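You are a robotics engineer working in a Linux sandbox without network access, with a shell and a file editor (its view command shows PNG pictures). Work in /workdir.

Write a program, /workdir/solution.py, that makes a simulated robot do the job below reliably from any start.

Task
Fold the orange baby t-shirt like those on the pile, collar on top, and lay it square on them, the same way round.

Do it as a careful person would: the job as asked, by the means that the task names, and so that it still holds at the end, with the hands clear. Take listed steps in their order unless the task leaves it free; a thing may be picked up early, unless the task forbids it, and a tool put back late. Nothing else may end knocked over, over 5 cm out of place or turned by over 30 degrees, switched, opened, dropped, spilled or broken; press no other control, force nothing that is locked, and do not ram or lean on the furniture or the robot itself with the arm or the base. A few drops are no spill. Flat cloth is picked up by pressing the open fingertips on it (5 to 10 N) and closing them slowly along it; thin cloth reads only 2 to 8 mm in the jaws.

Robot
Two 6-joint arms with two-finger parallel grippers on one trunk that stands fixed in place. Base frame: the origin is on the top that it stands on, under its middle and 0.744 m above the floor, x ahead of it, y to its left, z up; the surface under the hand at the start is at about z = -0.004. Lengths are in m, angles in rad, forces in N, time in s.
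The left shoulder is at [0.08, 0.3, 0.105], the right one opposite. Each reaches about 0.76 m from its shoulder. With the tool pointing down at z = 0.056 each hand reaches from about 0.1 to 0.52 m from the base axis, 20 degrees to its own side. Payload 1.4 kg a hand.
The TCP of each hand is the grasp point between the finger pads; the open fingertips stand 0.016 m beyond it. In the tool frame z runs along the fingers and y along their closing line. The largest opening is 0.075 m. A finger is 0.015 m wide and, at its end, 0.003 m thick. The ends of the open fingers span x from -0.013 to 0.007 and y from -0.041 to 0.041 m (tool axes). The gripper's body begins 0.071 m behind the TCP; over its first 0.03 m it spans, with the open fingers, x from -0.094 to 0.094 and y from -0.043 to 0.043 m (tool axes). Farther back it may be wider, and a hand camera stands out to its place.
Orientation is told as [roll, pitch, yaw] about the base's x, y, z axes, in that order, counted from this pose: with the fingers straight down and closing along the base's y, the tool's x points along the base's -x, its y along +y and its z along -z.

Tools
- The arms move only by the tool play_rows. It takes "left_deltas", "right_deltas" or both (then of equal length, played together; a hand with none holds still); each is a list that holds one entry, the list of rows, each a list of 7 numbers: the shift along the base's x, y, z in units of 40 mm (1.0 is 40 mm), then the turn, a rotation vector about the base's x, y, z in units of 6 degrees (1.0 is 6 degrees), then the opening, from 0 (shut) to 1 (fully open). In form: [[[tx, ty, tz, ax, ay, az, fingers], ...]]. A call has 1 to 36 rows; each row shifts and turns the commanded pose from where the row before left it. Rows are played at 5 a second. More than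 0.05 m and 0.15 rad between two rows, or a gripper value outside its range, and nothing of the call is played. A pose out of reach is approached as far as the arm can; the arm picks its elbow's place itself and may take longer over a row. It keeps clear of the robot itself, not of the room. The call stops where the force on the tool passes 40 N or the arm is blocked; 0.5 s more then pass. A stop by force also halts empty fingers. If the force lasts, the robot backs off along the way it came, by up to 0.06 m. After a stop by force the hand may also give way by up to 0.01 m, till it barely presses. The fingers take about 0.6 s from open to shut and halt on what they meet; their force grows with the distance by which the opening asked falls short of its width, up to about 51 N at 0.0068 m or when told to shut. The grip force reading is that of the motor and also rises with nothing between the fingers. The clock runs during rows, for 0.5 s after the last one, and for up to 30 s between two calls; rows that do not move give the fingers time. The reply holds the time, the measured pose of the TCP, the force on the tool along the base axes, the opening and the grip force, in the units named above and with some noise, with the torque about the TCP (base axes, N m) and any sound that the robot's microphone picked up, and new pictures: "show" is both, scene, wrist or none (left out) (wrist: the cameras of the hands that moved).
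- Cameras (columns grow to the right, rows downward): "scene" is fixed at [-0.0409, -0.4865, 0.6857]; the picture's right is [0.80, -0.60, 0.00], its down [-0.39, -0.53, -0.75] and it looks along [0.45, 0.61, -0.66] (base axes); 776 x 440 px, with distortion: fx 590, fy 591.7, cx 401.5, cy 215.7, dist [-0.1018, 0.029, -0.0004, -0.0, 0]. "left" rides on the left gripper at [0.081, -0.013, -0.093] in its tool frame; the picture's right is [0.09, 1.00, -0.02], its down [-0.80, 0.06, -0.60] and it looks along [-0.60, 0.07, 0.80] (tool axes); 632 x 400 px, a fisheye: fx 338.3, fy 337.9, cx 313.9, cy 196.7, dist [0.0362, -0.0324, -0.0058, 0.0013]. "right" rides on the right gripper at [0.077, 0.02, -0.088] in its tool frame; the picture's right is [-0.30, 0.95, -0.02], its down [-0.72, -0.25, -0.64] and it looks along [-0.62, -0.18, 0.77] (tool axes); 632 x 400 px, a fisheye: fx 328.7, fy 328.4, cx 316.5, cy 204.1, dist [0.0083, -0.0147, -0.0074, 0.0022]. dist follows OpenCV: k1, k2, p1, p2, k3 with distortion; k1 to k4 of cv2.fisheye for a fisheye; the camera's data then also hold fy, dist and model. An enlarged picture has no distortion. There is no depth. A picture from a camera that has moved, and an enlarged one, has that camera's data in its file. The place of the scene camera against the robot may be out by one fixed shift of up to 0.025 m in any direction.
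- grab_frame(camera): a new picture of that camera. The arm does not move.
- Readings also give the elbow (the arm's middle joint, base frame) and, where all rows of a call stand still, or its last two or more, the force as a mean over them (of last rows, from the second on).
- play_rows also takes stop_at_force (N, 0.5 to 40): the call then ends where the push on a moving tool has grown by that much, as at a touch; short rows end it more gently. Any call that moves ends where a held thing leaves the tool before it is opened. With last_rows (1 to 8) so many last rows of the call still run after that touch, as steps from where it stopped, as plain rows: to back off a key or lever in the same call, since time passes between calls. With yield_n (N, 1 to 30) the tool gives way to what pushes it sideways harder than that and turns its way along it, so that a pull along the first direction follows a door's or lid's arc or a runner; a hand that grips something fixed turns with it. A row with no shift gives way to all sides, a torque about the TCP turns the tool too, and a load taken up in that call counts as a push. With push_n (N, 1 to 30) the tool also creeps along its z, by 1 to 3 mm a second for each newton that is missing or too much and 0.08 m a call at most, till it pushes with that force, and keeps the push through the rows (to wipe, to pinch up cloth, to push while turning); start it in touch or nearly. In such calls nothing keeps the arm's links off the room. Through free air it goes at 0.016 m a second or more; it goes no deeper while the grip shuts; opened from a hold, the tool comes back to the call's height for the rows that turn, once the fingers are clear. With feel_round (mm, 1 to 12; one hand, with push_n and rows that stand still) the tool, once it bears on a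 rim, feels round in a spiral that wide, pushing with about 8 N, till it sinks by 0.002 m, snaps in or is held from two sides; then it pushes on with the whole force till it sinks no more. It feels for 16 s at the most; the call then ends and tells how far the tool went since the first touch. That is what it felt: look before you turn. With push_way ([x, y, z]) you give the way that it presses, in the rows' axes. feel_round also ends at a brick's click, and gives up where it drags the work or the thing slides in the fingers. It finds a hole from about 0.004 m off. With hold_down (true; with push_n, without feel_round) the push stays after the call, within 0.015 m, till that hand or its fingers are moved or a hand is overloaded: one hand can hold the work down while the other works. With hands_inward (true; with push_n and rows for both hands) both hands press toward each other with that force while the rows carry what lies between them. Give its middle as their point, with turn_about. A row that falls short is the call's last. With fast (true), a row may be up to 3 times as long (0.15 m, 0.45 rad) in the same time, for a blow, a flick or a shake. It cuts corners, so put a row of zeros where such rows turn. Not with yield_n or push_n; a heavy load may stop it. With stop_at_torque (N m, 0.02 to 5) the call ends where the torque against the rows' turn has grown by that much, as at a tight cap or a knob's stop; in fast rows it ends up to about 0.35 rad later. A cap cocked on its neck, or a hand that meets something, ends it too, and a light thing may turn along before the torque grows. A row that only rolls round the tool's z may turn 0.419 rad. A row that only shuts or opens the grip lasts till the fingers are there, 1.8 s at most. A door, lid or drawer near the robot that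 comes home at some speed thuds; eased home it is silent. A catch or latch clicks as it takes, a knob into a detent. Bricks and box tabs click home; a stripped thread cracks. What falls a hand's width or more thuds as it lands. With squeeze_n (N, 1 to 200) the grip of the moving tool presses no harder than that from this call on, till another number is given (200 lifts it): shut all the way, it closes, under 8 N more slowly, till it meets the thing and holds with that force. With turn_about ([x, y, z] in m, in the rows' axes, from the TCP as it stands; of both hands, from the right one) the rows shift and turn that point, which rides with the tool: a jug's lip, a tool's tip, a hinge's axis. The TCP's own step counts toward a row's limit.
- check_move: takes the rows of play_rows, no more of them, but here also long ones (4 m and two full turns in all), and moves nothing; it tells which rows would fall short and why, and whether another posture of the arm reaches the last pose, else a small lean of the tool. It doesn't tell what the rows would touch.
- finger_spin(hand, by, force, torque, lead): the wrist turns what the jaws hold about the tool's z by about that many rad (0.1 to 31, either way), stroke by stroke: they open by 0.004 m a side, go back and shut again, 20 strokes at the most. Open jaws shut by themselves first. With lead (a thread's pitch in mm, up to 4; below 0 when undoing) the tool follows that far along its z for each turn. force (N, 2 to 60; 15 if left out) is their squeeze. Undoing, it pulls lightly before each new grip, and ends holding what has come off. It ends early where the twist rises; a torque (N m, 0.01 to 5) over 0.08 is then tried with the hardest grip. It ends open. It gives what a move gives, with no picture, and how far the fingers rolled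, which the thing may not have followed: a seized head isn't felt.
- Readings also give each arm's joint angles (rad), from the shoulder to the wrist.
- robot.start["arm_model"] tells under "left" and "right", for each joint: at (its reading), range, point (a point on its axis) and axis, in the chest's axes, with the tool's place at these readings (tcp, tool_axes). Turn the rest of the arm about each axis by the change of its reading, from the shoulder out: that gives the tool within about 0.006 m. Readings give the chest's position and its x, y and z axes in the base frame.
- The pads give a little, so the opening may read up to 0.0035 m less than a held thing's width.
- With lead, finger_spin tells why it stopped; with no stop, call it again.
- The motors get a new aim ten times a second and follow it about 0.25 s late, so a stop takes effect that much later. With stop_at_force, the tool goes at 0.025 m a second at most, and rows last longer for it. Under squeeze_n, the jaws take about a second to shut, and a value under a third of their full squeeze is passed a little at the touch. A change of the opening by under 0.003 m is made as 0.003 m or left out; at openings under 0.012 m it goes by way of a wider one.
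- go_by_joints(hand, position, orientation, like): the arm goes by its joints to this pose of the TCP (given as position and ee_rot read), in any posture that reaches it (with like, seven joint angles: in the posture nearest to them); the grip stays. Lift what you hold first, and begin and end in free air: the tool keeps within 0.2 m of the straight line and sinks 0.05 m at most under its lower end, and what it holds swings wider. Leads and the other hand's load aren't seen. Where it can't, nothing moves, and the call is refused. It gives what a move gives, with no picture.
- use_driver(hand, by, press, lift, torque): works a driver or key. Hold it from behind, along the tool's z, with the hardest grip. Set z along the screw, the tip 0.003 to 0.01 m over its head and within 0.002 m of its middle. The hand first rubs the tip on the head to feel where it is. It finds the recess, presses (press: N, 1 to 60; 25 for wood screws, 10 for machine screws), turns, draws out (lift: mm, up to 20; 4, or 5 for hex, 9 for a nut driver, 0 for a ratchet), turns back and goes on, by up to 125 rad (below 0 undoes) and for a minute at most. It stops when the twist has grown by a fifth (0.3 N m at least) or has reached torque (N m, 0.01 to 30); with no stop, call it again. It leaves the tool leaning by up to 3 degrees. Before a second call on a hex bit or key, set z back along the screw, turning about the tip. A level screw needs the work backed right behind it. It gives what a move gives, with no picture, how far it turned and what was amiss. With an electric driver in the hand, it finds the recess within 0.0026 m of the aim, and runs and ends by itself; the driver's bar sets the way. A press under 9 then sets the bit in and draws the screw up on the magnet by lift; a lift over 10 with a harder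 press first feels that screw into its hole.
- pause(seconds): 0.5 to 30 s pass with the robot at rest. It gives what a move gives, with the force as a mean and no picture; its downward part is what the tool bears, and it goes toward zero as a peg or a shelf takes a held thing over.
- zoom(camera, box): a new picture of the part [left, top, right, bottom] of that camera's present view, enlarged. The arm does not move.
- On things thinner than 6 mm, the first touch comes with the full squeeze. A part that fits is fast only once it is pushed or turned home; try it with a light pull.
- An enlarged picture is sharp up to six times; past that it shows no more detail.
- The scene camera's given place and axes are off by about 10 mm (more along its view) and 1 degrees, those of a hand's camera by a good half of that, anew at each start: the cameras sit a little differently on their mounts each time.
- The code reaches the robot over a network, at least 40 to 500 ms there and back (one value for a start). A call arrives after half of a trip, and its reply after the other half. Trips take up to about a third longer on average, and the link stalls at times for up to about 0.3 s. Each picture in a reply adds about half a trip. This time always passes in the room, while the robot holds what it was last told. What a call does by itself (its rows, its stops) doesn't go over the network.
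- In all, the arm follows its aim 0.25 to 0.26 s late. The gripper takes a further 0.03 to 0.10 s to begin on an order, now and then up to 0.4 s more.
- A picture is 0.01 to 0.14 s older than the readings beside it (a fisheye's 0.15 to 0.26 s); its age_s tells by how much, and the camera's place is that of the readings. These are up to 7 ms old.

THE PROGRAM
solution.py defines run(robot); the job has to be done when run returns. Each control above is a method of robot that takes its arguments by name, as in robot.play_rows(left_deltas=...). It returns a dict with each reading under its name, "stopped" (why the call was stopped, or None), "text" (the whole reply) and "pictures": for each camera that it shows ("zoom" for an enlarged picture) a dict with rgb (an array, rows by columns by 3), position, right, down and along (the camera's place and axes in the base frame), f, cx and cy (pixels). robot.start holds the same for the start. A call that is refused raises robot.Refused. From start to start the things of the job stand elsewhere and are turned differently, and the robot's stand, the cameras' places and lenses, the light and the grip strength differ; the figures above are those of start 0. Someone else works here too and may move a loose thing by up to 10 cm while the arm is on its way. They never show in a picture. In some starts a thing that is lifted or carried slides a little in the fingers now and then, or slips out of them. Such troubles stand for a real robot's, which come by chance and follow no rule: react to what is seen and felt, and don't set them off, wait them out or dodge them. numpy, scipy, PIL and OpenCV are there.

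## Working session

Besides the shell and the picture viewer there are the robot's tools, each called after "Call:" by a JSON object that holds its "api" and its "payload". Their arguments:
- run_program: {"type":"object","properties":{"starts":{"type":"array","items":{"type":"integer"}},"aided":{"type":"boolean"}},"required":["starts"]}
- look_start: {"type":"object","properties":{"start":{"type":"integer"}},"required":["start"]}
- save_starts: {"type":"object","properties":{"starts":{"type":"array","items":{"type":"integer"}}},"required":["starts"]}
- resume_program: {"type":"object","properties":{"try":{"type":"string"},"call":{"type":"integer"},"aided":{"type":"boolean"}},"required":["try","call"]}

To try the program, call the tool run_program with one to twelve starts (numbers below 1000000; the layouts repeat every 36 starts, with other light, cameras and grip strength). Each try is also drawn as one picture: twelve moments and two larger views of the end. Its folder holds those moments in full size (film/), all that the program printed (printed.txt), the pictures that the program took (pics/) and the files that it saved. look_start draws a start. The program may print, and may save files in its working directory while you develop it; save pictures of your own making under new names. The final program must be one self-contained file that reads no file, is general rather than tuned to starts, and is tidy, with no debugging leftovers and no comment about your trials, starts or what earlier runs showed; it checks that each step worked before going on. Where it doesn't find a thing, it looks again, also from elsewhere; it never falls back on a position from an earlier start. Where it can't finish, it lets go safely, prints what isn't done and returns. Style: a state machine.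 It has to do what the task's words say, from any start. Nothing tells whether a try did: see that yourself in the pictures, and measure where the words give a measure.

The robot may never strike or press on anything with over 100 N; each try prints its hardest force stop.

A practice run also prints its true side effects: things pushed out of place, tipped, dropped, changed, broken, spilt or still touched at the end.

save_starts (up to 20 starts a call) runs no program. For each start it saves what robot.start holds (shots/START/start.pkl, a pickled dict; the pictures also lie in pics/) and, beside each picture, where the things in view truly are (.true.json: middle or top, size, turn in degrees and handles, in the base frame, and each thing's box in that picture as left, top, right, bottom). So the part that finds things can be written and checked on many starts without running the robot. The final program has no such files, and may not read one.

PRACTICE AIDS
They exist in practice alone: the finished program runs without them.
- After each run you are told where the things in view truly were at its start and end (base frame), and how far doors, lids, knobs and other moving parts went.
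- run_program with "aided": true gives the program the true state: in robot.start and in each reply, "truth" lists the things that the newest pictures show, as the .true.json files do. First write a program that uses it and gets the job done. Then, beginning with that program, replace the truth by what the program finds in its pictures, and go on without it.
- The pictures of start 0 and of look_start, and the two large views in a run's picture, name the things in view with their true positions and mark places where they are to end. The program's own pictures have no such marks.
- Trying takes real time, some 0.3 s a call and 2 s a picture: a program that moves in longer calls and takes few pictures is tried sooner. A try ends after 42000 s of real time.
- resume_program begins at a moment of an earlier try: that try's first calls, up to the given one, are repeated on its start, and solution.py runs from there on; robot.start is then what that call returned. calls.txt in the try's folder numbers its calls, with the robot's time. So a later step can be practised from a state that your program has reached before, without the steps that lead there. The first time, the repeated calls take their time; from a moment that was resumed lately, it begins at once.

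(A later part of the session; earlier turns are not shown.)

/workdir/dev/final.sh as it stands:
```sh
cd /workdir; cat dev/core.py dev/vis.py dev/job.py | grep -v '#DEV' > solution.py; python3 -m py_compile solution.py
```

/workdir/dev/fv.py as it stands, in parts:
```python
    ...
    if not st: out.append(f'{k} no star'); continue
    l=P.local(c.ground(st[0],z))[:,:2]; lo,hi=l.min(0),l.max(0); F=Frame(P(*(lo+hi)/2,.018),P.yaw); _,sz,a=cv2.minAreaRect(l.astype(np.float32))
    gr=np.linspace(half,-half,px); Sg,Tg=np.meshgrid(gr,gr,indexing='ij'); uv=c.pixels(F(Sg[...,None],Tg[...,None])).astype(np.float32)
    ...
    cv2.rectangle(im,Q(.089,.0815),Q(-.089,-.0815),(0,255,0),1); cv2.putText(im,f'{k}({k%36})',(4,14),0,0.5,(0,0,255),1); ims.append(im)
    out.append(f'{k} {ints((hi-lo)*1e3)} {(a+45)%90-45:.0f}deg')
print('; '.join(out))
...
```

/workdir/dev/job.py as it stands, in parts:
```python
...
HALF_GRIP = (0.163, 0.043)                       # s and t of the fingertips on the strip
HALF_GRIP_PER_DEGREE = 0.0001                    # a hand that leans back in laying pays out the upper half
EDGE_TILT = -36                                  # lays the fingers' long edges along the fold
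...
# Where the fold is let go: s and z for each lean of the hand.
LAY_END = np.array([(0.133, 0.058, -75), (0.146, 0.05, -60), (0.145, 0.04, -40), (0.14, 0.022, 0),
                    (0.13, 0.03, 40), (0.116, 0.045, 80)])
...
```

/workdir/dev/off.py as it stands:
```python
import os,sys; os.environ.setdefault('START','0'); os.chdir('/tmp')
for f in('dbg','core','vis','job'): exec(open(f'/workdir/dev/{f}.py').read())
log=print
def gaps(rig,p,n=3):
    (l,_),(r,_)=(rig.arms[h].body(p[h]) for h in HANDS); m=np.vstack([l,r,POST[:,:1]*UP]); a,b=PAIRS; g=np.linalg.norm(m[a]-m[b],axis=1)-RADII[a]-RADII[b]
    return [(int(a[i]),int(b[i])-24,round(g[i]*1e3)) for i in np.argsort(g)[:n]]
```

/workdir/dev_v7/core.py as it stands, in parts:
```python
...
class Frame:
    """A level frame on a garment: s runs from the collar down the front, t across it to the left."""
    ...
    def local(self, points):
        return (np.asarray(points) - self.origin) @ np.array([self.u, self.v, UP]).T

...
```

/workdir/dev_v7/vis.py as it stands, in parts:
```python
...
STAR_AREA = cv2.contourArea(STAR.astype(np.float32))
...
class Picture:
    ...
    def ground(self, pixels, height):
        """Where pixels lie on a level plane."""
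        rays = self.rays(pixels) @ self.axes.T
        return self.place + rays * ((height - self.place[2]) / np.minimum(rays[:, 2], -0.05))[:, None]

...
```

```bash
cd /workdir && V=-60 python dev/an.py 064 | cut -c1-150; for d in runs/064* runs/058_start636 runs/059_start672 runs/060_start708 runs/0*_start240; do echo "${d##*runs/}: $(grep -h '^pile' $d/log.txt | tail -1) $(grep -h '^end' $d/log.txt | cut -c1-60) $(grep -h '^seen\|^top1' $d/log.txt| tr '\n' ' ') $(grep -h '^shirt' $d/log.txt| tr '\n' ' ')"; done; python dev/ev.py 064 6 250 | tail -1 | cut -c1-100
```

```text
way lay k | aL aR aF tL tR sF smin tmin tmax star | end slope,turn,lean mid slope,turn,lean
1 -60 d 12 mean [0,2,-1,70,-78,185,3,-83,74,-2,-2,0,-68,0,0,-82] sd [4,5,4,4,5,5,8,6,5,6,2,3,5,0,4,4]
   10 46 [1,-2,-1,66,-75,181,-7,-79,68,-1,0,-2,-63,0,-2,-78]
   10 154 [2,7,-10,68,-82,175,-3,-89,71,-7,0,-2,-62,0,-2,-78]
   10 190 [-4,2,-1,64,-80,187,2,-82,67,-5,0,-2,-63,0,-2,-78]
   10 1054 [0,6,-1,66,-86,179,-4,-91,68,-13,0,-2,-63,0,-2,-78]
   11 47 [1,7,1,71,-75,186,5,-82,72,5,-6,6,-75,0,7,-87]
   11 83 [4,-3,1,70,-76,188,7,-83,77,-1,-6,6,-75,0,8,-87]
   19 55 [-7,-1,-7,71,-74,187,-6,-76,75,-1,0,-1,-62,0,-2,-82]
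   19 91 [-8,4,-1,76,-82,178,-4,-87,84,-4,0,-1,-64,0,-2,-83]
   24 636 [1,-10,3,77,-77,192,11,-90,81,4,-3,0,-72,0,-2,-82]
   24 672 [3,7,3,69,-79,187,19,-85,74,-2,-3,0,-72,0,-2,-82]
   31 67 [-1,5,-2,78,-68,192,11,-71,79,9,0,-1,-69,0,2,-87]
   31 103 [8,7,5,67,-80,183,6,-86,79,-1,0,-1,-70,0,3,-87]
064_start103: pile [-11,1,6,-1] end [[31,-38],[25,25],[114,-41],[66,33],[10,0]] blue [0,0,0, seen [-9,5,8,-2] 0.68 top1 [30,11]  shirt [-12,1,2,0] 
064_start1054: pile [-3,0,-3,1] end [[29,-31],[38,43],[110,-46],[43,22],[1,-10]] blue [0,0,0 seen [0,8,2,-14] 0.72 top1 [32,12]  shirt [1,1,0,0] 
064_start154: pile [-5,0,-2,2] end [[29,-41],[27,42],[98,-52],[45,31],[2,-6]] blue [0,0,0,0 seen [0,8,8,-11] 0.7 top1 [34,11]  shirt [1,1,2,0] 
064_start190: pile [-6,0,-1,1] end [[34,-43],[39,34],[118,-48],[70,30],[13,16]] blue [0,0,0 seen [-6,-1,11,-14] 0.66 top1 [40,13]  shirt [1,2,1,0] 
064_start46: pile [-3,3,-4,1] end [[20,-34],[24,27],[105,-52],[56,29],[0,8]] blue [0,0,0,0 seen [3,-4,5,-14] 0.79 top1 [31,12]  shirt [1,2,2,0] 
064_start47: pile [5,3,-6,1] end [[29,-37],[27,28],[105,-49],[58,33],[12,6]] blue [0,0,0, seen [-9,-1,11,-8] 0.75 top1 [38,13]  shirt [7,-1,-3,0] 
064_start55: pile [-5,4,-4,1] end [[22,-31],[40,36],[98,-50],[56,49],[9,19]] blue [0,0,0,0 seen [3,-7,14,-5] 0.72 top1 [34,12]  shirt [1,1,-1,1] 
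064_start636: pile [5,8,-10,1] end [[36,-72],[24,45],[112,-41],[85,38],[21,3]] blue [0,0,0, seen [-15,8,17,-2] 0.7 top1 [32,10]  shirt [10,3,-5,0] 
064_start67: pile [-10,2,2,1] end [[35,-31],[33,41],[109,-44],[71,51],[20,16]] blue [0,0,0 seen [-15,-10,17,-2] 0.75 top1 [34,11]  shirt [-13,2,2,0] 
064_start672: pile [4,8,-9,0] end [[28,-45],[21,47],[135,-44],[95,33],[31,1]] blue [0,0,0,
end [[28,-45],[21,47],[135,-44],[95,33],[31,1]] blue [0,0,0, seen [-27,2,17,-11] 0.63 top1 [29,10] seen [-21,2,11,-8] 0.65 top1 [29,10]  shirt [11,4,-7,-1] 
064_start83: pile [6,3,-3,0] end [[39,-15],[22,53],[130,-46],[59,32],[14,6]] blue [0,0,0, seen [-9,2,11,-5] 0.77 top1 [34,12]  shirt [7,0,-1,-1] 
064_start91: pile [-6,2,-6,1] end [[19,-38],[35,66],[88,-53],[48,25],[1,-1]] blue [0,0,0,0 seen [3,5,5,1] 0.67 top1 [32,11]  shirt [1,2,-2,1] 
058_start636: pile [5,7,-10,1] end [[38,-53],[18,39],[123,-44],[78,43],[25,-16]] blue [0,0, seen [-12,8,20,-2] 0.68 top1 [34,11]  shirt [10,3,-5,0] 
059_start672: pile [4,7,-10,0] end [[18,-53],[13,54],[114,-43],[75,26],[16,-10]] blue [0,0, seen [-12,8,2,-21] 0.62 top1 [34,11]  shirt [11,4,-6,0] 
060_start708: pile [4,11,-8,0] end [[33,-59],[19,51],[106,-37],[68,35],[11,-1]] blue [0,0,0 seen [-3,2,8,4] 0.69 top1 [37,11]  shirt [11,4,-3,-1] 
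045_start240: pile [4,8,-8,0] end [[40,-48],[38,50],[108,-38],[73,34],[24,-5]] blue [0,0,0 seen [-18,8,17,-11] [137,-12,30]  shirt [10,3,-5,0] 
1054(10) 1 -60 d 87 166,150,128 w 7.0 seen [0,8,2,-14] | hem -60,-31 -51,43 sl 21,-46 -46,22 n -88,-
```

View /workdir/dev/m.png

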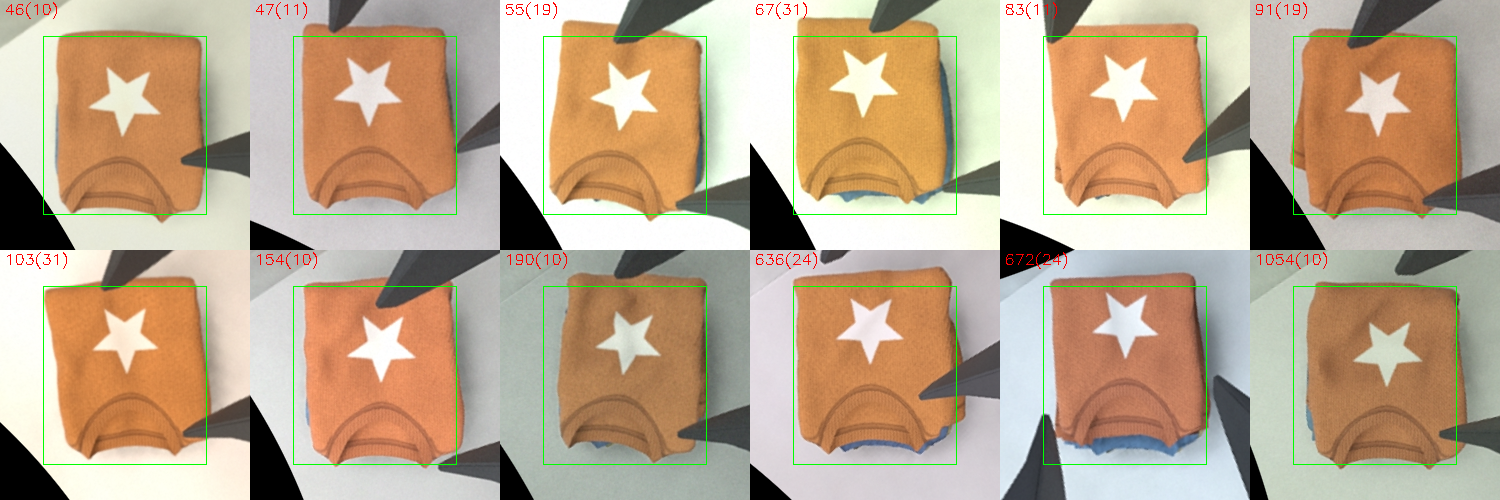

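```bash
cd /workdir && python - <<'E'
p='dev/job.py'; s=open(p).read()
a='(0.133, 0.058, -75), (0.146, 0.05, -60)'; assert a in s
s=s.replace(a,'(0.129, 0.057, -72), (0.146, 0.051, -62)')
a='HALF_GRIP_PER_DEGREE = 0.0001  '; assert a in s
s=s.replace(a,'HALF_GRIP_PER_DEGREE = 0.00008 ')
open(p,'w').write(s)
E
bash dev/final.sh; awk 'length>120' solution.py; grep -nE '[^.]log\(|\bD\.|true_top|#DEV|truth' solution.py; mkdir -p dev_v8 && cp dev/{core,vis,job,dbg,par}.py dev_v8/ && cp solution.py dev_v8/final.py; diff dev_v7/final_061.py solution.py
```

```text
747a748
> HALF_GRIP_PER_DEGREE = 0.00008                   # a hand that leans back in laying pays out the upper half
760c761,762
< LAY_END = np.array([(0.133, 0.06, -80), (0.139, 0.04, -40), (0.14, 0.022, 0), (0.13, 0.03, 40), (0.116, 0.045, 80)])
---
> LAY_END = np.array([(0.129, 0.057, -72), (0.146, 0.051, -62), (0.145, 0.04, -40), (0.14, 0.022, 0),
>                     (0.13, 0.03, 40), (0.116, 0.045, 80)])
824c826
<         return Frame(self.strip(HALF_GRIP[0], 0), self.strip.yaw + way.skew)
---
>         return Frame(self.strip(HALF_GRIP[0] + min(way.lean, 0) * HALF_GRIP_PER_DEGREE, 0), self.strip.yaw + way.skew)
```

Call:
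{"api": "run_program", "payload": {"starts": [1056,1057,1058,1059,1060,1061,1062,1063,1064,1065,1066,1067]}}

```text
start 1056: the program ran to its end; ended at 153 s after 90 calls; force stops 0; side effects: none; picture: runs/065_start1056/film.png
truly, at the start (base frame, m): orange baby t-shirt middle [0.292, -0.086, -0.007], its own corners (two of the hem, then the upper outer ends) [[0.48, -0.213, -0.007], [0.468, 0.056, -0.005], [0.196, 0.119, -0.007], [0.214, -0.298, -0.006]], the middle of its top edge [0.131, -0.093, -0.008], 100% lying open; folded blue baby t-shirt middle [0.269, 0.312, 0.041], turned 64.0 degrees; folded yellow baby t-shirt middle [0.266, 0.318, 0.021], turned 65.0 degrees; folded green baby t-shirt middle [0.273, 0.319, 0.0], turned 62.0 degrees
truly, at the end (base frame, m): orange baby t-shirt middle [0.282, 0.306, 0.063], its own corners (two of the hem, then the upper outer ends) [[0.21, 0.334, 0.059], [0.22, 0.36, 0.059], [0.258, 0.26, 0.059], [0.268, 0.352, 0.064]], the middle of its top edge [0.2, 0.348, 0.053], 26% lying open; folded blue baby t-shirt middle [0.269, 0.312, 0.041], turned 64.0 degrees; folded yellow baby t-shirt middle [0.266, 0.318, 0.021], turned 65.0 degrees; folded green baby t-shirt middle [0.273, 0.319, 0.0], turned 62.0 degrees
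The shirt is folded and lies on the pile.

start 1057: the program ran to its end; ended at 153 s after 91 calls; force stops 0; side effects: none; picture: runs/065_start1057/film.png
truly, at the start (base frame, m): orange baby t-shirt middle [0.252, 0.06, -0.006], its own corners (two of the hem, then the upper outer ends) [[0.438, -0.069, -0.007], [0.43, 0.2, -0.004], [0.158, 0.266, -0.006], [0.171, -0.152, -0.006]], the middle of its top edge [0.092, 0.055, -0.007], 100% lying open; folded blue baby t-shirt middle [0.355, 0.361, 0.041], turned 111.0 degrees; folded yellow baby t-shirt middle [0.353, 0.354, 0.021], turned 112.0 degrees; folded green baby t-shirt middle [0.356, 0.36, 0.001], turned 109.0 degrees
truly, at the end (base frame, m): orange baby t-shirt middle [0.36, 0.367, 0.063], its own corners (two of the hem, then the upper outer ends) [[0.293, 0.313, 0.065], [0.273, 0.349, 0.061], [0.379, 0.311, 0.06], [0.323, 0.377, 0.064]], the middle of its top edge [0.274, 0.345, 0.064], 27% lying open; folded blue baby t-shirt middle [0.355, 0.361, 0.041], turned 111.0 degrees; folded yellow baby t-shirt middle [0.353, 0.354, 0.021], turned 112.0 degrees; folded green baby t-shirt middle [0.356, 0.36, 0.001], turned 109.0 degrees
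The shirt is folded and lies on the pile.

start 1058: the program ran to its end; ended at 163 s after 90 calls; force stops 0; side effects: none; picture: runs/065_start1058/film.png
truly, at the start (base frame, m): orange baby t-shirt middle [0.248, 0.08, -0.006], its own corners (two of the hem, then the upper outer ends) [[0.4, -0.088, -0.006], [0.453, 0.176, -0.004], [0.204, 0.302, -0.005], [0.121, -0.108, -0.005]], the middle of its top edge [0.09, 0.112, -0.006], 100% lying open; folded blue baby t-shirt middle [0.266, 0.434, 0.042], turned 81.0 degrees; folded yellow baby t-shirt middle [0.262, 0.432, 0.022], turned 82.0 degrees; folded green baby t-shirt middle [0.269, 0.439, 0.002], turned 80.0 degrees
truly, at the end (base frame, m): orange baby t-shirt middle [0.266, 0.437, 0.064], its own corners (two of the hem, then the upper outer ends) [[0.189, 0.427, 0.063], [0.188, 0.475, 0.062], [0.25, 0.399, 0.063], [0.222, 0.469, 0.065]], the middle of its top edge [0.178, 0.457, 0.061], 28% lying open; folded blue baby t-shirt middle [0.266, 0.434, 0.042], turned 81.0 degrees; folded yellow baby t-shirt middle [0.262, 0.432, 0.022], turned 82.0 degrees; folded green baby t-shirt middle [0.269, 0.439, 0.002], turned 80.0 degrees
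The shirt is folded and lies on the pile.

start 1059: the program ran to its end; ended at 149 s after 90 calls; force stops 0; side effects: none; picture: runs/065_start1059/film.png
truly, at the start (base frame, m): orange baby t-shirt middle [0.321, 0.013, -0.001], its own corners (two of the hem, then the upper outer ends) [[0.544, -0.024, -0.001], [0.422, 0.216, 0.001], [0.148, 0.16, 0.0], [0.337, -0.213, 0.0]], the middle of its top edge [0.177, -0.059, -0.001], 100% lying open; folded blue baby t-shirt middle [0.257, 0.374, 0.047], turned 61.0 degrees; folded yellow baby t-shirt middle [0.253, 0.373, 0.027], turned 62.0 degrees; folded green baby t-shirt middle [0.261, 0.374, 0.007], turned 59.0 degrees
truly, at the end (base frame, m): orange baby t-shirt middle [0.268, 0.374, 0.07], its own corners (two of the hem, then the upper outer ends) [[0.183, 0.397, 0.073], [0.201, 0.445, 0.067], [0.243, 0.336, 0.067], [0.252, 0.429, 0.08]], the middle of its top edge [0.191, 0.414, 0.068], 26% lying open; folded blue baby t-shirt middle [0.257, 0.374, 0.047], turned 61.0 degrees; folded yellow baby t-shirt middle [0.253, 0.373, 0.027], turned 62.0 degrees; folded green baby t-shirt middle [0.261, 0.374, 0.007], turned 59.0 degrees
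The shirt is folded and lies on the pile.

start 1060: the program ran to its end; ended at 166 s after 90 calls; force stops 0; side effects: none; picture: runs/065_start1060/film.png
truly, at the start (base frame, m): orange baby t-shirt middle [0.243, 0.023, -0.002], its own corners (two of the hem, then the upper outer ends) [[0.369, -0.165, -0.002], [0.46, 0.088, 0.0], [0.231, 0.249, -0.001], [0.09, -0.144, -0.001]], the middle of its top edge [0.092, 0.077, -0.003], 100% lying open; folded blue baby t-shirt middle [0.258, 0.385, 0.046], turned 50.0 degrees; folded yellow baby t-shirt middle [0.254, 0.383, 0.026], turned 51.0 degrees; folded green baby t-shirt middle [0.262, 0.383, 0.006], turned 48.0 degrees
truly, at the end (base frame, m): orange baby t-shirt middle [0.265, 0.384, 0.067], its own corners (two of the hem, then the upper outer ends) [[0.183, 0.424, 0.066], [0.22, 0.46, 0.066], [0.245, 0.354, 0.065], [0.255, 0.416, 0.068]], the middle of its top edge [0.195, 0.436, 0.066], 29% lying open; folded blue baby t-shirt middle [0.258, 0.385, 0.046], turned 50.0 degrees; folded yellow baby t-shirt middle [0.254, 0.383, 0.026], turned 51.0 degrees; folded green baby t-shirt middle [0.262, 0.383, 0.006], turned 48.0 degrees
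The shirt is folded and lies on the pile.

start 1061: the program ran to its end; ended at 145 s after 90 calls; force stops 0; side effects: none; picture: runs/065_start1061/film.png
truly, at the start (base frame, m): orange baby t-shirt middle [0.353, 0.083, -0.006], its own corners (two of the hem, then the upper outer ends) [[0.53, -0.058, -0.006], [0.539, 0.211, -0.004], [0.272, 0.295, -0.005], [0.258, -0.123, -0.005]], the middle of its top edge [0.192, 0.088, -0.007], 100% lying open; folded blue baby t-shirt middle [0.381, 0.434, 0.042], turned 83.0 degrees; folded yellow baby t-shirt middle [0.377, 0.432, 0.022], turned 84.0 degrees; folded green baby t-shirt middle [0.383, 0.439, 0.002], turned 82.0 degrees
truly, at the end (base frame, m): orange baby t-shirt middle [0.393, 0.437, 0.064], its own corners (two of the hem, then the upper outer ends) [[0.309, 0.424, 0.063], [0.311, 0.469, 0.062], [0.397, 0.395, 0.061], [0.36, 0.478, 0.066]], the middle of its top edge [0.306, 0.448, 0.062], 28% lying open; folded blue baby t-shirt middle [0.381, 0.434, 0.042], turned 83.0 degrees; folded yellow baby t-shirt middle [0.377, 0.432, 0.022], turned 84.0 degrees
The shirt is folded and lies on the pile.

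start 1062: the program ran to its end; ended at 159 s after 90 calls; force stops 0; side effects: none; picture: runs/065_start1062/film.png
truly, at the start (base frame, m): orange baby t-shirt middle [0.266, 0.055, 0.0], its own corners (two of the hem, then the upper outer ends) [[0.425, -0.106, 0.0], [0.466, 0.16, 0.002], [0.211, 0.275, 0.001], [0.147, -0.138, 0.001]], the middle of its top edge [0.107, 0.08, 0.0], 100% lying open; folded blue baby t-shirt middle [0.204, 0.494, 0.048], turned 57.0 degrees; folded yellow baby t-shirt middle [0.201, 0.492, 0.028], turned 58.0 degrees; folded green baby t-shirt middle [0.209, 0.493, 0.008], turned 56.0 degrees
truly, at the end (base frame, m): orange baby t-shirt middle [0.213, 0.491, 0.071], its own corners (two of the hem, then the upper outer ends) [[0.12, 0.521, 0.075], [0.15, 0.562, 0.069], [0.171, 0.455, 0.073], [0.208, 0.519, 0.07]], the middle of its top edge [0.148, 0.538, 0.072], 27% lying open
The shirt is folded and lies on the pile.

start 1063: the program ran to its end; ended at 176 s after 90 calls; force stops 0; side effects: none; picture: runs/065_start1063/film.png
truly, at the start (base frame, m): orange baby t-shirt middle [0.302, 0.106, -0.004], its own corners (two of the hem, then the upper outer ends) [[0.496, -0.012, -0.004], [0.471, 0.256, -0.002], [0.196, 0.307, -0.003], [0.234, -0.11, -0.003]], the middle of its top edge [0.142, 0.092, -0.004], 100% lying open; folded blue baby t-shirt middle [0.353, 0.526, 0.044], turned 70.0 degrees; folded yellow baby t-shirt middle [0.35, 0.531, 0.024], turned 72.0 degrees; folded green baby t-shirt middle [0.357, 0.535, 0.004], turned 69.0 degrees
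truly, at the end (base frame, m): orange baby t-shirt middle [0.36, 0.518, 0.066], its own corners (two of the hem, then the upper outer ends) [[0.279, 0.516, 0.06], [0.316, 0.583, 0.059], [0.349, 0.473, 0.063], [0.319, 0.571, 0.068]], the middle of its top edge [0.269, 0.558, 0.055], 29% lying open
The shirt is folded and lies on the pile.

start 1064: the program ran to its end; ended at 162 s after 91 calls; force stops 0; side effects: none; picture: runs/065_start1064/film.png
truly, at the start (base frame, m): orange baby t-shirt middle [0.323, -0.058, -0.008], its own corners (two of the hem, then the upper outer ends) [[0.522, -0.166, -0.008], [0.484, 0.101, -0.006], [0.206, 0.137, -0.007], [0.265, -0.277, -0.007]], the middle of its top edge [0.163, -0.081, -0.008], 100% lying open; folded blue baby t-shirt middle [0.281, 0.366, 0.04], turned 119.0 degrees; folded yellow baby t-shirt middle [0.282, 0.363, 0.02], turned 120.0 degrees; folded green baby t-shirt middle [0.283, 0.369, 0.0], turned 117.0 degrees
truly, at the end (base frame, m): orange baby t-shirt middle [0.292, 0.373, 0.062], its own corners (two of the hem, then the upper outer ends) [[0.239, 0.304, 0.055], [0.213, 0.359, 0.057], [0.317, 0.317, 0.06], [0.231, 0.386, 0.064]], the middle of its top edge [0.205, 0.336, 0.052], 28% lying open; folded blue baby t-shirt middle [0.281, 0.366, 0.04], turned 119.0 degrees; folded yellow baby t-shirt middle [0.282, 0.363, 0.02], turned 120.0 degrees; folded green baby t-shirt middle [0.283, 0.369, 0.0], turned 117.0 degrees
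The shirt is folded and lies on the pile.

start 1065: the program ran to its end; ended at 153 s after 90 calls; force stops 0; side effects: none; picture: runs/065_start1065/film.png
truly, at the start (base frame, m): orange baby t-shirt middle [0.286, 0.005, -0.002], its own corners (two of the hem, then the upper outer ends) [[0.41, -0.185, -0.002], [0.503, 0.068, 0.0], [0.276, 0.231, -0.001], [0.132, -0.161, -0.001]], the middle of its top edge [0.135, 0.06, -0.002], 100% lying open; folded blue baby t-shirt middle [0.246, 0.398, 0.046], turned 108.0 degrees; folded yellow baby t-shirt middle [0.244, 0.388, 0.026], turned 110.0 degrees; folded green baby t-shirt middle [0.247, 0.396, 0.006], turned 107.0 degrees
truly, at the end (base frame, m): orange baby t-shirt middle [0.259, 0.404, 0.067], its own corners (two of the hem, then the upper outer ends) [[0.199, 0.334, 0.061], [0.172, 0.393, 0.064], [0.254, 0.346, 0.068], [0.219, 0.424, 0.068]], the middle of its top edge [0.171, 0.387, 0.066], 28% lying open; folded blue baby t-shirt middle [0.246, 0.398, 0.046], turned 108.0 degrees
The shirt is folded and lies on the pile.

start 1066: the program ran to its end; ended at 175 s after 93 calls; force stops 0; side effects: none; picture: runs/065_start1066/film.png
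truly, at the start (base frame, m): orange baby t-shirt middle [0.255, -0.032, -0.002], its own corners (two of the hem, then the upper outer ends) [[0.466, -0.116, -0.003], [0.397, 0.145, 0.0], [0.117, 0.148, -0.002], [0.224, -0.257, -0.002]], the middle of its top edge [0.1, -0.073, -0.003], 100% lying open; folded blue baby t-shirt middle [0.238, 0.324, 0.045], turned 77.0 degrees; folded yellow baby t-shirt middle [0.234, 0.329, 0.025], turned 78.0 degrees; folded green baby t-shirt middle [0.241, 0.334, 0.005], turned 75.0 degrees
truly, at the end (base frame, m): orange baby t-shirt middle [0.253, 0.322, 0.067], its own corners (two of the hem, then the upper outer ends) [[0.174, 0.303, 0.063], [0.18, 0.368, 0.06], [0.221, 0.269, 0.067], [0.229, 0.349, 0.068]], the middle of its top edge [0.168, 0.357, 0.058], 27% lying open; folded blue baby t-shirt middle [0.238, 0.324, 0.045], turned 77.0 degrees; folded yellow baby t-shirt middle [0.234, 0.329, 0.025], turned 78.0 degrees; folded green baby t-shirt middle [0.241, 0.334, 0.005], turned 75.0 degrees
The shirt is folded and lies on the pile.

start 1067: the program ran to its end; ended at 147 s after 90 calls; force stops 0; side effects: none; picture: runs/065_start1067/film.png
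truly, at the start (base frame, m): orange baby t-shirt middle [0.258, 0.063, 0.002], its own corners (two of the hem, then the upper outer ends) [[0.417, -0.098, 0.002], [0.458, 0.168, 0.004], [0.203, 0.282, 0.003], [0.139, -0.131, 0.003]], the middle of its top edge [0.099, 0.087, 0.001], 100% lying open; folded blue baby t-shirt middle [0.303, 0.398, 0.05], turned 86.0 degrees; folded yellow baby t-shirt middle [0.296, 0.392, 0.03], turned 87.0 degrees; folded green baby t-shirt middle [0.303, 0.399, 0.01], turned 85.0 degrees
truly, at the end (base frame, m): orange baby t-shirt middle [0.304, 0.395, 0.072], its own corners (two of the hem, then the upper outer ends) [[0.225, 0.372, 0.067], [0.218, 0.422, 0.068], [0.293, 0.343, 0.069], [0.267, 0.419, 0.072]], the middle of its top edge [0.214, 0.402, 0.067], 28% lying open; folded blue baby t-shirt middle [0.303, 0.398, 0.05], turned 86.0 degrees; folded yellow baby t-shirt middle [0.296, 0.392, 0.03], turned 87.0 degrees; folded green baby t-shirt middle [0.303, 0.399, 0.01], turned 85.0 degrees
The shirt is folded and lies on the pile.
```

```bash
cd /workdir && python dev/fv.py 065 4 340
```

```text
1056 [185,148] 7deg; 1057 [182,145] -4deg; 1058 [182,160] 0deg; 1059 [161,146] 1deg; 1060 [180,166] 2deg; 1061 [171,148] 1deg; 1062 [176,153] 1deg; 1063 [184,151] 0deg; 1064 [183,149] 4deg; 1065 [184,164] -2deg; 1066 [181,153] 2deg; 1067 [188,160] 9deg
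```

View /workdir/dev/m.png

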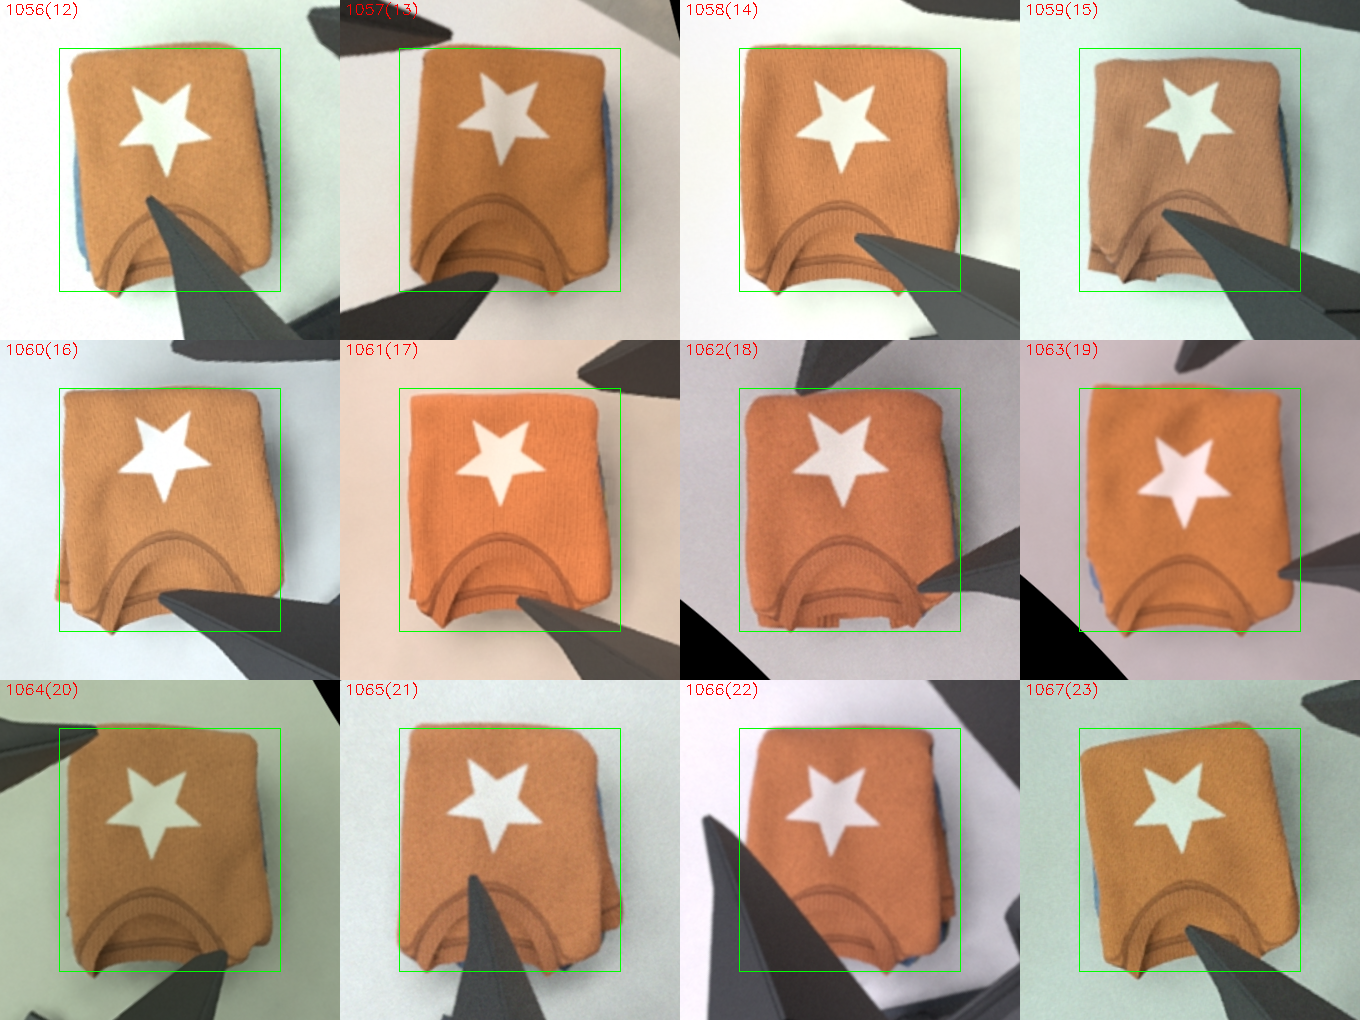

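```bash
cd /workdir && python - <<'E'
s=open('dev/fv.py').read()
s=s.replace("""    l=P.local(c.ground(st[0],z))""","""    sc=np.sqrt(cv2.contourArea((c.ground(st[1],z+.01)[:,:2]*1e3).astype(np.float32))/STAR_AREA)/1e3; dz=(c.place[2]-z-.01)*(1-1/sc); z+=dz; P=Frame(P(0,0,dz),P.yaw)
    l=P.local(c.ground(st[0],z))""").replace("{(a+45)%90-45:.0f}deg'","{(a+45)%90-45:.0f}deg x{sc:.2f}'")
open('dev/fv2.py','w').write(s)
E
python dev/fv2.py 065 4 340
```

```text
1056 [191,152] 7deg x0.97; 1057 [194,154] -4deg x0.94; 1058 [188,165] 0deg x0.97; 1059 [172,156] 1deg x0.94; 1060 [192,178] 2deg x0.93; 1061 [188,163] 1deg x0.91; 1062 [180,156] 1deg x0.98; 1063 [193,158] 0deg x0.95; 1064 [187,152] 4deg x0.98; 1065 [186,166] -2deg x0.99; 1066 [187,158] 2deg x0.97; 1067 [201,171] 9deg x0.93
```

Call:
{"api": "run_program", "payload": {"starts": [1068,1069,1070,1071,1072,1073,1074,1075,1076,1077,1078,1079]}}

```text
start 1068: the program ran to its end; ended at 160 s after 96 calls; force stops 0; side effects: none; picture: runs/066_start1068/film.png
truly, at the start (base frame, m): orange baby t-shirt middle [0.258, 0.062, -0.001], its own corners (two of the hem, then the upper outer ends) [[0.361, -0.139, -0.001], [0.48, 0.102, 0.001], [0.272, 0.289, 0.0], [0.086, -0.086, 0.0]], the middle of its top edge [0.113, 0.134, -0.002], 100% lying open; folded blue baby t-shirt middle [0.559, 0.287, 0.047], turned 16.0 degrees; folded yellow baby t-shirt middle [0.555, 0.288, 0.027], turned 17.0 degrees; folded green baby t-shirt middle [0.562, 0.283, 0.007], turned 15.0 degrees
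truly, at the end (base frame, m): orange baby t-shirt middle [0.567, 0.278, 0.068], its own corners (two of the hem, then the upper outer ends) [[0.493, 0.344, 0.062], [0.603, 0.374, 0.064], [0.537, 0.258, 0.066], [0.588, 0.325, 0.07]], the middle of its top edge [0.546, 0.37, 0.059], 30% lying open; folded blue baby t-shirt middle [0.559, 0.287, 0.047], turned 16.0 degrees; folded yellow baby t-shirt middle [0.555, 0.288, 0.027], turned 17.0 degrees; folded green baby t-shirt middle [0.562, 0.283, 0.007], turned 15.0 degrees
The shirt is folded and lies on the pile.

start 1069: the program ran to its end; ended at 157 s after 90 calls; force stops 0; side effects: none; picture: runs/066_start1069/film.png
truly, at the start (base frame, m): orange baby t-shirt middle [0.316, 0.02, -0.006], its own corners (two of the hem, then the upper outer ends) [[0.447, -0.165, -0.006], [0.531, 0.09, -0.004], [0.299, 0.246, -0.005], [0.167, -0.151, -0.005]], the middle of its top edge [0.164, 0.071, -0.007], 100% lying open; folded blue baby t-shirt middle [0.365, 0.418, 0.042], turned 90.0 degrees; folded yellow baby t-shirt middle [0.359, 0.409, 0.022], turned 91.0 degrees; folded green baby t-shirt middle [0.364, 0.417, 0.001], turned 88.0 degrees
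truly, at the end (base frame, m): orange baby t-shirt middle [0.375, 0.422, 0.063], its own corners (two of the hem, then the upper outer ends) [[0.303, 0.395, 0.062], [0.299, 0.438, 0.061], [0.355, 0.364, 0.06], [0.342, 0.446, 0.064]], the middle of its top edge [0.285, 0.427, 0.054], 27% lying open; folded blue baby t-shirt middle [0.365, 0.418, 0.042], turned 90.0 degrees; folded yellow baby t-shirt middle [0.359, 0.409, 0.022], turned 91.0 degrees
The shirt is folded and lies on the pile.

start 1070: the program ran to its end; ended at 175 s after 90 calls; force stops 0; side effects: none; picture: runs/066_start1070/film.png
truly, at the start (base frame, m): orange baby t-shirt middle [0.306, 0.033, -0.002], its own corners (two of the hem, then the upper outer ends) [[0.521, -0.039, -0.002], [0.438, 0.217, 0.0], [0.159, 0.205, -0.001], [0.287, -0.192, -0.001]], the middle of its top edge [0.153, -0.016, -0.002], 100% lying open; folded blue baby t-shirt middle [0.251, 0.464, 0.046], turned 82.0 degrees; folded yellow baby t-shirt middle [0.246, 0.469, 0.026], turned 83.0 degrees; folded green baby t-shirt middle [0.253, 0.474, 0.006], turned 81.0 degrees
truly, at the end (base frame, m): orange baby t-shirt middle [0.26, 0.47, 0.068], its own corners (two of the hem, then the upper outer ends) [[0.175, 0.469, 0.071], [0.18, 0.506, 0.066], [0.251, 0.427, 0.065], [0.22, 0.511, 0.07]], the middle of its top edge [0.172, 0.47, 0.074], 27% lying open; folded blue baby t-shirt middle [0.251, 0.464, 0.046], turned 82.0 degrees; folded yellow baby t-shirt middle [0.246, 0.469, 0.026], turned 83.0 degrees
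The shirt is folded and lies on the pile.

start 1071: the program ran to its end; ended at 146 s after 90 calls; force stops 0; side effects: none; picture: runs/066_start1071/film.png
truly, at the start (base frame, m): orange baby t-shirt middle [0.366, 0.113, 0.0], its own corners (two of the hem, then the upper outer ends) [[0.578, 0.036, 0.0], [0.502, 0.294, 0.002], [0.222, 0.289, 0.001], [0.341, -0.112, 0.001]], the middle of its top edge [0.211, 0.068, 0.0], 100% lying open; folded blue baby t-shirt middle [0.331, 0.44, 0.048], turned 102.0 degrees; folded yellow baby t-shirt middle [0.327, 0.43, 0.028], turned 104.0 degrees; folded green baby t-shirt middle [0.331, 0.439, 0.008], turned 101.0 degrees
truly, at the end (base frame, m): orange baby t-shirt middle [0.343, 0.442, 0.07], its own corners (two of the hem, then the upper outer ends) [[0.276, 0.415, 0.072], [0.258, 0.438, 0.067], [0.347, 0.393, 0.07], [0.293, 0.477, 0.074]], the middle of its top edge [0.253, 0.435, 0.068], 27% lying open; folded blue baby t-shirt middle [0.331, 0.44, 0.048], turned 102.0 degrees; folded yellow baby t-shirt middle [0.327, 0.43, 0.028], turned 104.0 degrees; folded green baby t-shirt middle [0.331, 0.439, 0.008], turned 101.0 degrees
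The shirt is folded and lies on the pile.

start 1072: the program ran to its end; ended at 171 s after 93 calls; force stops 0; side effects: none; picture: runs/066_start1072/film.png
truly, at the start (base frame, m): orange baby t-shirt middle [0.268, -0.005, -0.001], its own corners (two of the hem, then the upper outer ends) [[0.475, -0.096, -0.001], [0.417, 0.166, 0.001], [0.137, 0.18, 0.0], [0.228, -0.228, 0.0]], the middle of its top edge [0.111, -0.04, -0.001], 100% lying open; folded blue baby t-shirt middle [0.404, 0.412, 0.047], turned 125.0 degrees; folded yellow baby t-shirt middle [0.405, 0.409, 0.027], turned 126.0 degrees; folded green baby t-shirt middle [0.406, 0.417, 0.007], turned 123.0 degrees
truly, at the end (base frame, m): orange baby t-shirt middle [0.408, 0.421, 0.069], its own corners (two of the hem, then the upper outer ends) [[0.36, 0.36, 0.067], [0.321, 0.407, 0.064], [0.428, 0.379, 0.066], [0.349, 0.426, 0.072]], the middle of its top edge [0.33, 0.371, 0.059], 29% lying open; folded yellow baby t-shirt middle [0.405, 0.409, 0.027], turned 126.0 degrees
The shirt is folded and lies on the pile.

start 1073: the program ran to its end; ended at 168 s after 90 calls; force stops 0; side effects: none; picture: runs/066_start1073/film.png
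truly, at the start (base frame, m): orange baby t-shirt middle [0.357, 0.122, -0.003], its own corners (two of the hem, then the upper outer ends) [[0.539, -0.013, -0.004], [0.539, 0.257, -0.001], [0.269, 0.331, -0.003], [0.269, -0.087, -0.003]], the middle of its top edge [0.196, 0.122, -0.004], 100% lying open; folded blue baby t-shirt middle [0.44, 0.491, 0.044], turned 116.0 degrees; folded yellow baby t-shirt middle [0.439, 0.483, 0.024], turned 117.0 degrees; folded green baby t-shirt middle [0.441, 0.489, 0.004], turned 114.0 degrees
truly, at the end (base frame, m): orange baby t-shirt middle [0.453, 0.497, 0.067], its own corners (two of the hem, then the upper outer ends) [[0.399, 0.456, 0.065], [0.371, 0.482, 0.061], [0.469, 0.453, 0.065], [0.388, 0.504, 0.071]], the middle of its top edge [0.367, 0.46, 0.056], 28% lying open
The shirt is folded and lies on the pile.

start 1074: the program ran to its end; ended at 144 s after 90 calls; force stops 0; side effects: none; picture: runs/066_start1074/film.png
truly, at the start (base frame, m): orange baby t-shirt middle [0.291, 0.085, -0.006], its own corners (two of the hem, then the upper outer ends) [[0.474, -0.048, -0.006], [0.472, 0.221, -0.004], [0.201, 0.293, -0.005], [0.205, -0.125, -0.005]], the middle of its top edge [0.13, 0.084, -0.007], 100% lying open; folded blue baby t-shirt middle [0.303, 0.522, 0.042], turned 116.0 degrees; folded yellow baby t-shirt middle [0.303, 0.516, 0.022], turned 117.0 degrees; folded green baby t-shirt middle [0.305, 0.523, 0.002], turned 115.0 degrees
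truly, at the end (base frame, m): orange baby t-shirt middle [0.314, 0.532, 0.063], its own corners (two of the hem, then the upper outer ends) [[0.257, 0.468, 0.06], [0.223, 0.522, 0.06], [0.33, 0.486, 0.061], [0.27, 0.54, 0.064]], the middle of its top edge [0.23, 0.5, 0.058], 28% lying open
The shirt is folded and lies on the pile.

start 1075: the program ran to its end; ended at 166 s after 97 calls; force stops 0; side effects: none; picture: runs/066_start1075/film.png
truly, at the start (base frame, m): orange baby t-shirt middle [0.284, 0.16, 0.001], its own corners (two of the hem, then the upper outer ends) [[0.471, 0.032, 0.001], [0.462, 0.301, 0.003], [0.19, 0.366, 0.002], [0.204, -0.052, 0.002]], the middle of its top edge [0.124, 0.155, 0.0], 100% lying open; folded blue baby t-shirt middle [0.289, 0.557, 0.049], turned 72.0 degrees; folded yellow baby t-shirt middle [0.284, 0.56, 0.029], turned 73.0 degrees; folded green baby t-shirt middle [0.292, 0.563, 0.009], turned 70.0 degrees
truly, at the end (base frame, m): orange baby t-shirt middle [0.301, 0.557, 0.07], its own corners (two of the hem, then the upper outer ends) [[0.224, 0.538, 0.067], [0.229, 0.614, 0.065], [0.29, 0.521, 0.068], [0.256, 0.595, 0.076]], the middle of its top edge [0.213, 0.589, 0.061], 29% lying open
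The shirt is folded and lies on the pile.

start 1076: the program ran to its end; ended at 148 s after 90 calls; force stops 0; side effects: none; picture: runs/066_start1076/film.png
truly, at the start (base frame, m): orange baby t-shirt middle [0.296, 0.015, -0.006], its own corners (two of the hem, then the upper outer ends) [[0.462, -0.139, -0.006], [0.491, 0.128, -0.003], [0.232, 0.232, -0.005], [0.185, -0.183, -0.005]], the middle of its top edge [0.136, 0.033, -0.006], 100% lying open; folded blue baby t-shirt middle [0.339, 0.296, 0.042], turned 82.0 degrees; folded yellow baby t-shirt middle [0.335, 0.301, 0.022], turned 83.0 degrees; folded green baby t-shirt middle [0.342, 0.306, 0.002], turned 80.0 degrees
truly, at the end (base frame, m): orange baby t-shirt middle [0.344, 0.297, 0.063], its own corners (two of the hem, then the upper outer ends) [[0.256, 0.261, 0.062], [0.262, 0.359, 0.064], [0.331, 0.251, 0.062], [0.315, 0.332, 0.064]], the middle of its top edge [0.259, 0.315, 0.058], 29% lying open; folded blue baby t-shirt middle [0.339, 0.296, 0.042], turned 82.0 degrees; folded yellow baby t-shirt middle [0.335, 0.301, 0.022], turned 83.0 degrees; folded green baby t-shirt middle [0.342, 0.306, 0.002], turned 80.0 degrees
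The shirt is folded and lies on the pile.

start 1077: the program ran to its end; ended at 163 s after 90 calls; force stops 0; side effects: none; picture: runs/066_start1077/film.png
truly, at the start (base frame, m): orange baby t-shirt middle [0.387, 0.106, -0.003], its own corners (two of the hem, then the upper outer ends) [[0.589, 0.004, -0.003], [0.543, 0.269, -0.001], [0.265, 0.297, -0.002], [0.336, -0.115, -0.002]], the middle of its top edge [0.228, 0.078, -0.003], 100% lying open; folded blue baby t-shirt middle [0.392, 0.454, 0.045], turned 73.0 degrees; folded yellow baby t-shirt middle [0.387, 0.459, 0.025], turned 74.0 degrees; folded green baby t-shirt middle [0.395, 0.462, 0.005], turned 71.0 degrees
truly, at the end (base frame, m): orange baby t-shirt middle [0.404, 0.46, 0.067], its own corners (two of the hem, then the upper outer ends) [[0.317, 0.466, 0.065], [0.329, 0.508, 0.066], [0.394, 0.422, 0.063], [0.37, 0.502, 0.068]], the middle of its top edge [0.32, 0.486, 0.066], 27% lying open; folded blue baby t-shirt middle [0.392, 0.454, 0.045], turned 73.0 degrees; folded yellow baby t-shirt middle [0.387, 0.459, 0.025], turned 74.0 degrees; folded green baby t-shirt middle [0.395, 0.462, 0.005], turned 71.0 degrees
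The shirt is folded and lies on the pile.

start 1078: the program ran to its end; ended at 154 s after 91 calls; force stops 0; side effects: none; picture: runs/066_start1078/film.png
truly, at the start (base frame, m): orange baby t-shirt middle [0.332, -0.011, -0.001], its own corners (two of the hem, then the upper outer ends) [[0.527, -0.125, -0.001], [0.498, 0.143, 0.001], [0.221, 0.187, 0.0], [0.267, -0.228, 0.0]], the middle of its top edge [0.172, -0.029, -0.001], 100% lying open; folded blue baby t-shirt middle [0.32, 0.349, 0.047], turned 110.0 degrees; folded yellow baby t-shirt middle [0.318, 0.339, 0.027], turned 111.0 degrees; folded green baby t-shirt middle [0.321, 0.347, 0.007], turned 109.0 degrees
truly, at the end (base frame, m): orange baby t-shirt middle [0.335, 0.358, 0.069], its own corners (two of the hem, then the upper outer ends) [[0.276, 0.283, 0.066], [0.251, 0.349, 0.065], [0.345, 0.303, 0.07], [0.281, 0.363, 0.07]], the middle of its top edge [0.249, 0.331, 0.062], 28% lying open; folded blue baby t-shirt middle [0.32, 0.349, 0.047], turned 110.0 degrees; folded yellow baby t-shirt middle [0.318, 0.339, 0.027], turned 111.0 degrees; folded green baby t-shirt middle [0.321, 0.347, 0.007], turned 109.0 degrees
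The shirt is folded and lies on the pile.

start 1079: the program ran to its end; ended at 150 s after 90 calls; force stops 0; side effects: none; picture: runs/066_start1079/film.png
truly, at the start (base frame, m): orange baby t-shirt middle [0.265, 0.006, 0.001], its own corners (two of the hem, then the upper outer ends) [[0.433, -0.146, 0.001], [0.459, 0.122, 0.003], [0.198, 0.222, 0.002], [0.158, -0.194, 0.002]], the middle of its top edge [0.105, 0.021, 0.001], 100% lying open; folded blue baby t-shirt middle [0.301, 0.403, 0.049], turned 95.0 degrees; folded yellow baby t-shirt middle [0.296, 0.393, 0.029], turned 96.0 degrees; folded green baby t-shirt middle [0.301, 0.4, 0.009], turned 94.0 degrees
truly, at the end (base frame, m): orange baby t-shirt middle [0.31, 0.403, 0.071], its own corners (two of the hem, then the upper outer ends) [[0.239, 0.362, 0.069], [0.221, 0.42, 0.068], [0.294, 0.36, 0.07], [0.258, 0.426, 0.072]], the middle of its top edge [0.222, 0.402, 0.067], 28% lying open; folded blue baby t-shirt middle [0.301, 0.403, 0.049], turned 95.0 degrees; folded yellow baby t-shirt middle [0.296, 0.393, 0.029], turned 96.0 degrees; folded green baby t-shirt middle [0.301, 0.4, 0.009], turned 94.0 degrees
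The shirt is folded and lies on the pile.
```

```bash
cd /workdir && python dev/fv2.py 066 4 320 && python dev/fv.py 066 4 320
```

```text
1068 [203,176] -1deg x0.93; 1069 [190,156] 1deg x0.95; 1070 [193,176] 2deg x0.94; 1071 [182,144] -2deg x0.98; 1072 [188,157] -2deg x0.96; 1073 [187,154] 1deg x1.01; 1074 [188,161] -0deg x0.96; 1075 [209,188] 9deg x0.97; 1076 [193,174] 1deg x0.91; 1077 [187,168] 3deg x0.94; 1078 [194,171] 4deg x0.95; 1079 [199,175] 4deg x1.01
1068 [189,164] -1deg; 1069 [182,149] 1deg; 1070 [182,165] 2deg; 1071 [178,141] -2deg; 1072 [181,152] -2deg; 1073 [189,155] 1deg; 1074 [181,155] -0deg; 1075 [203,183] 9deg; 1076 [177,160] 1deg; 1077 [177,158] 3deg; 1078 [185,163] 4deg; 1079 [202,178] 4deg
```

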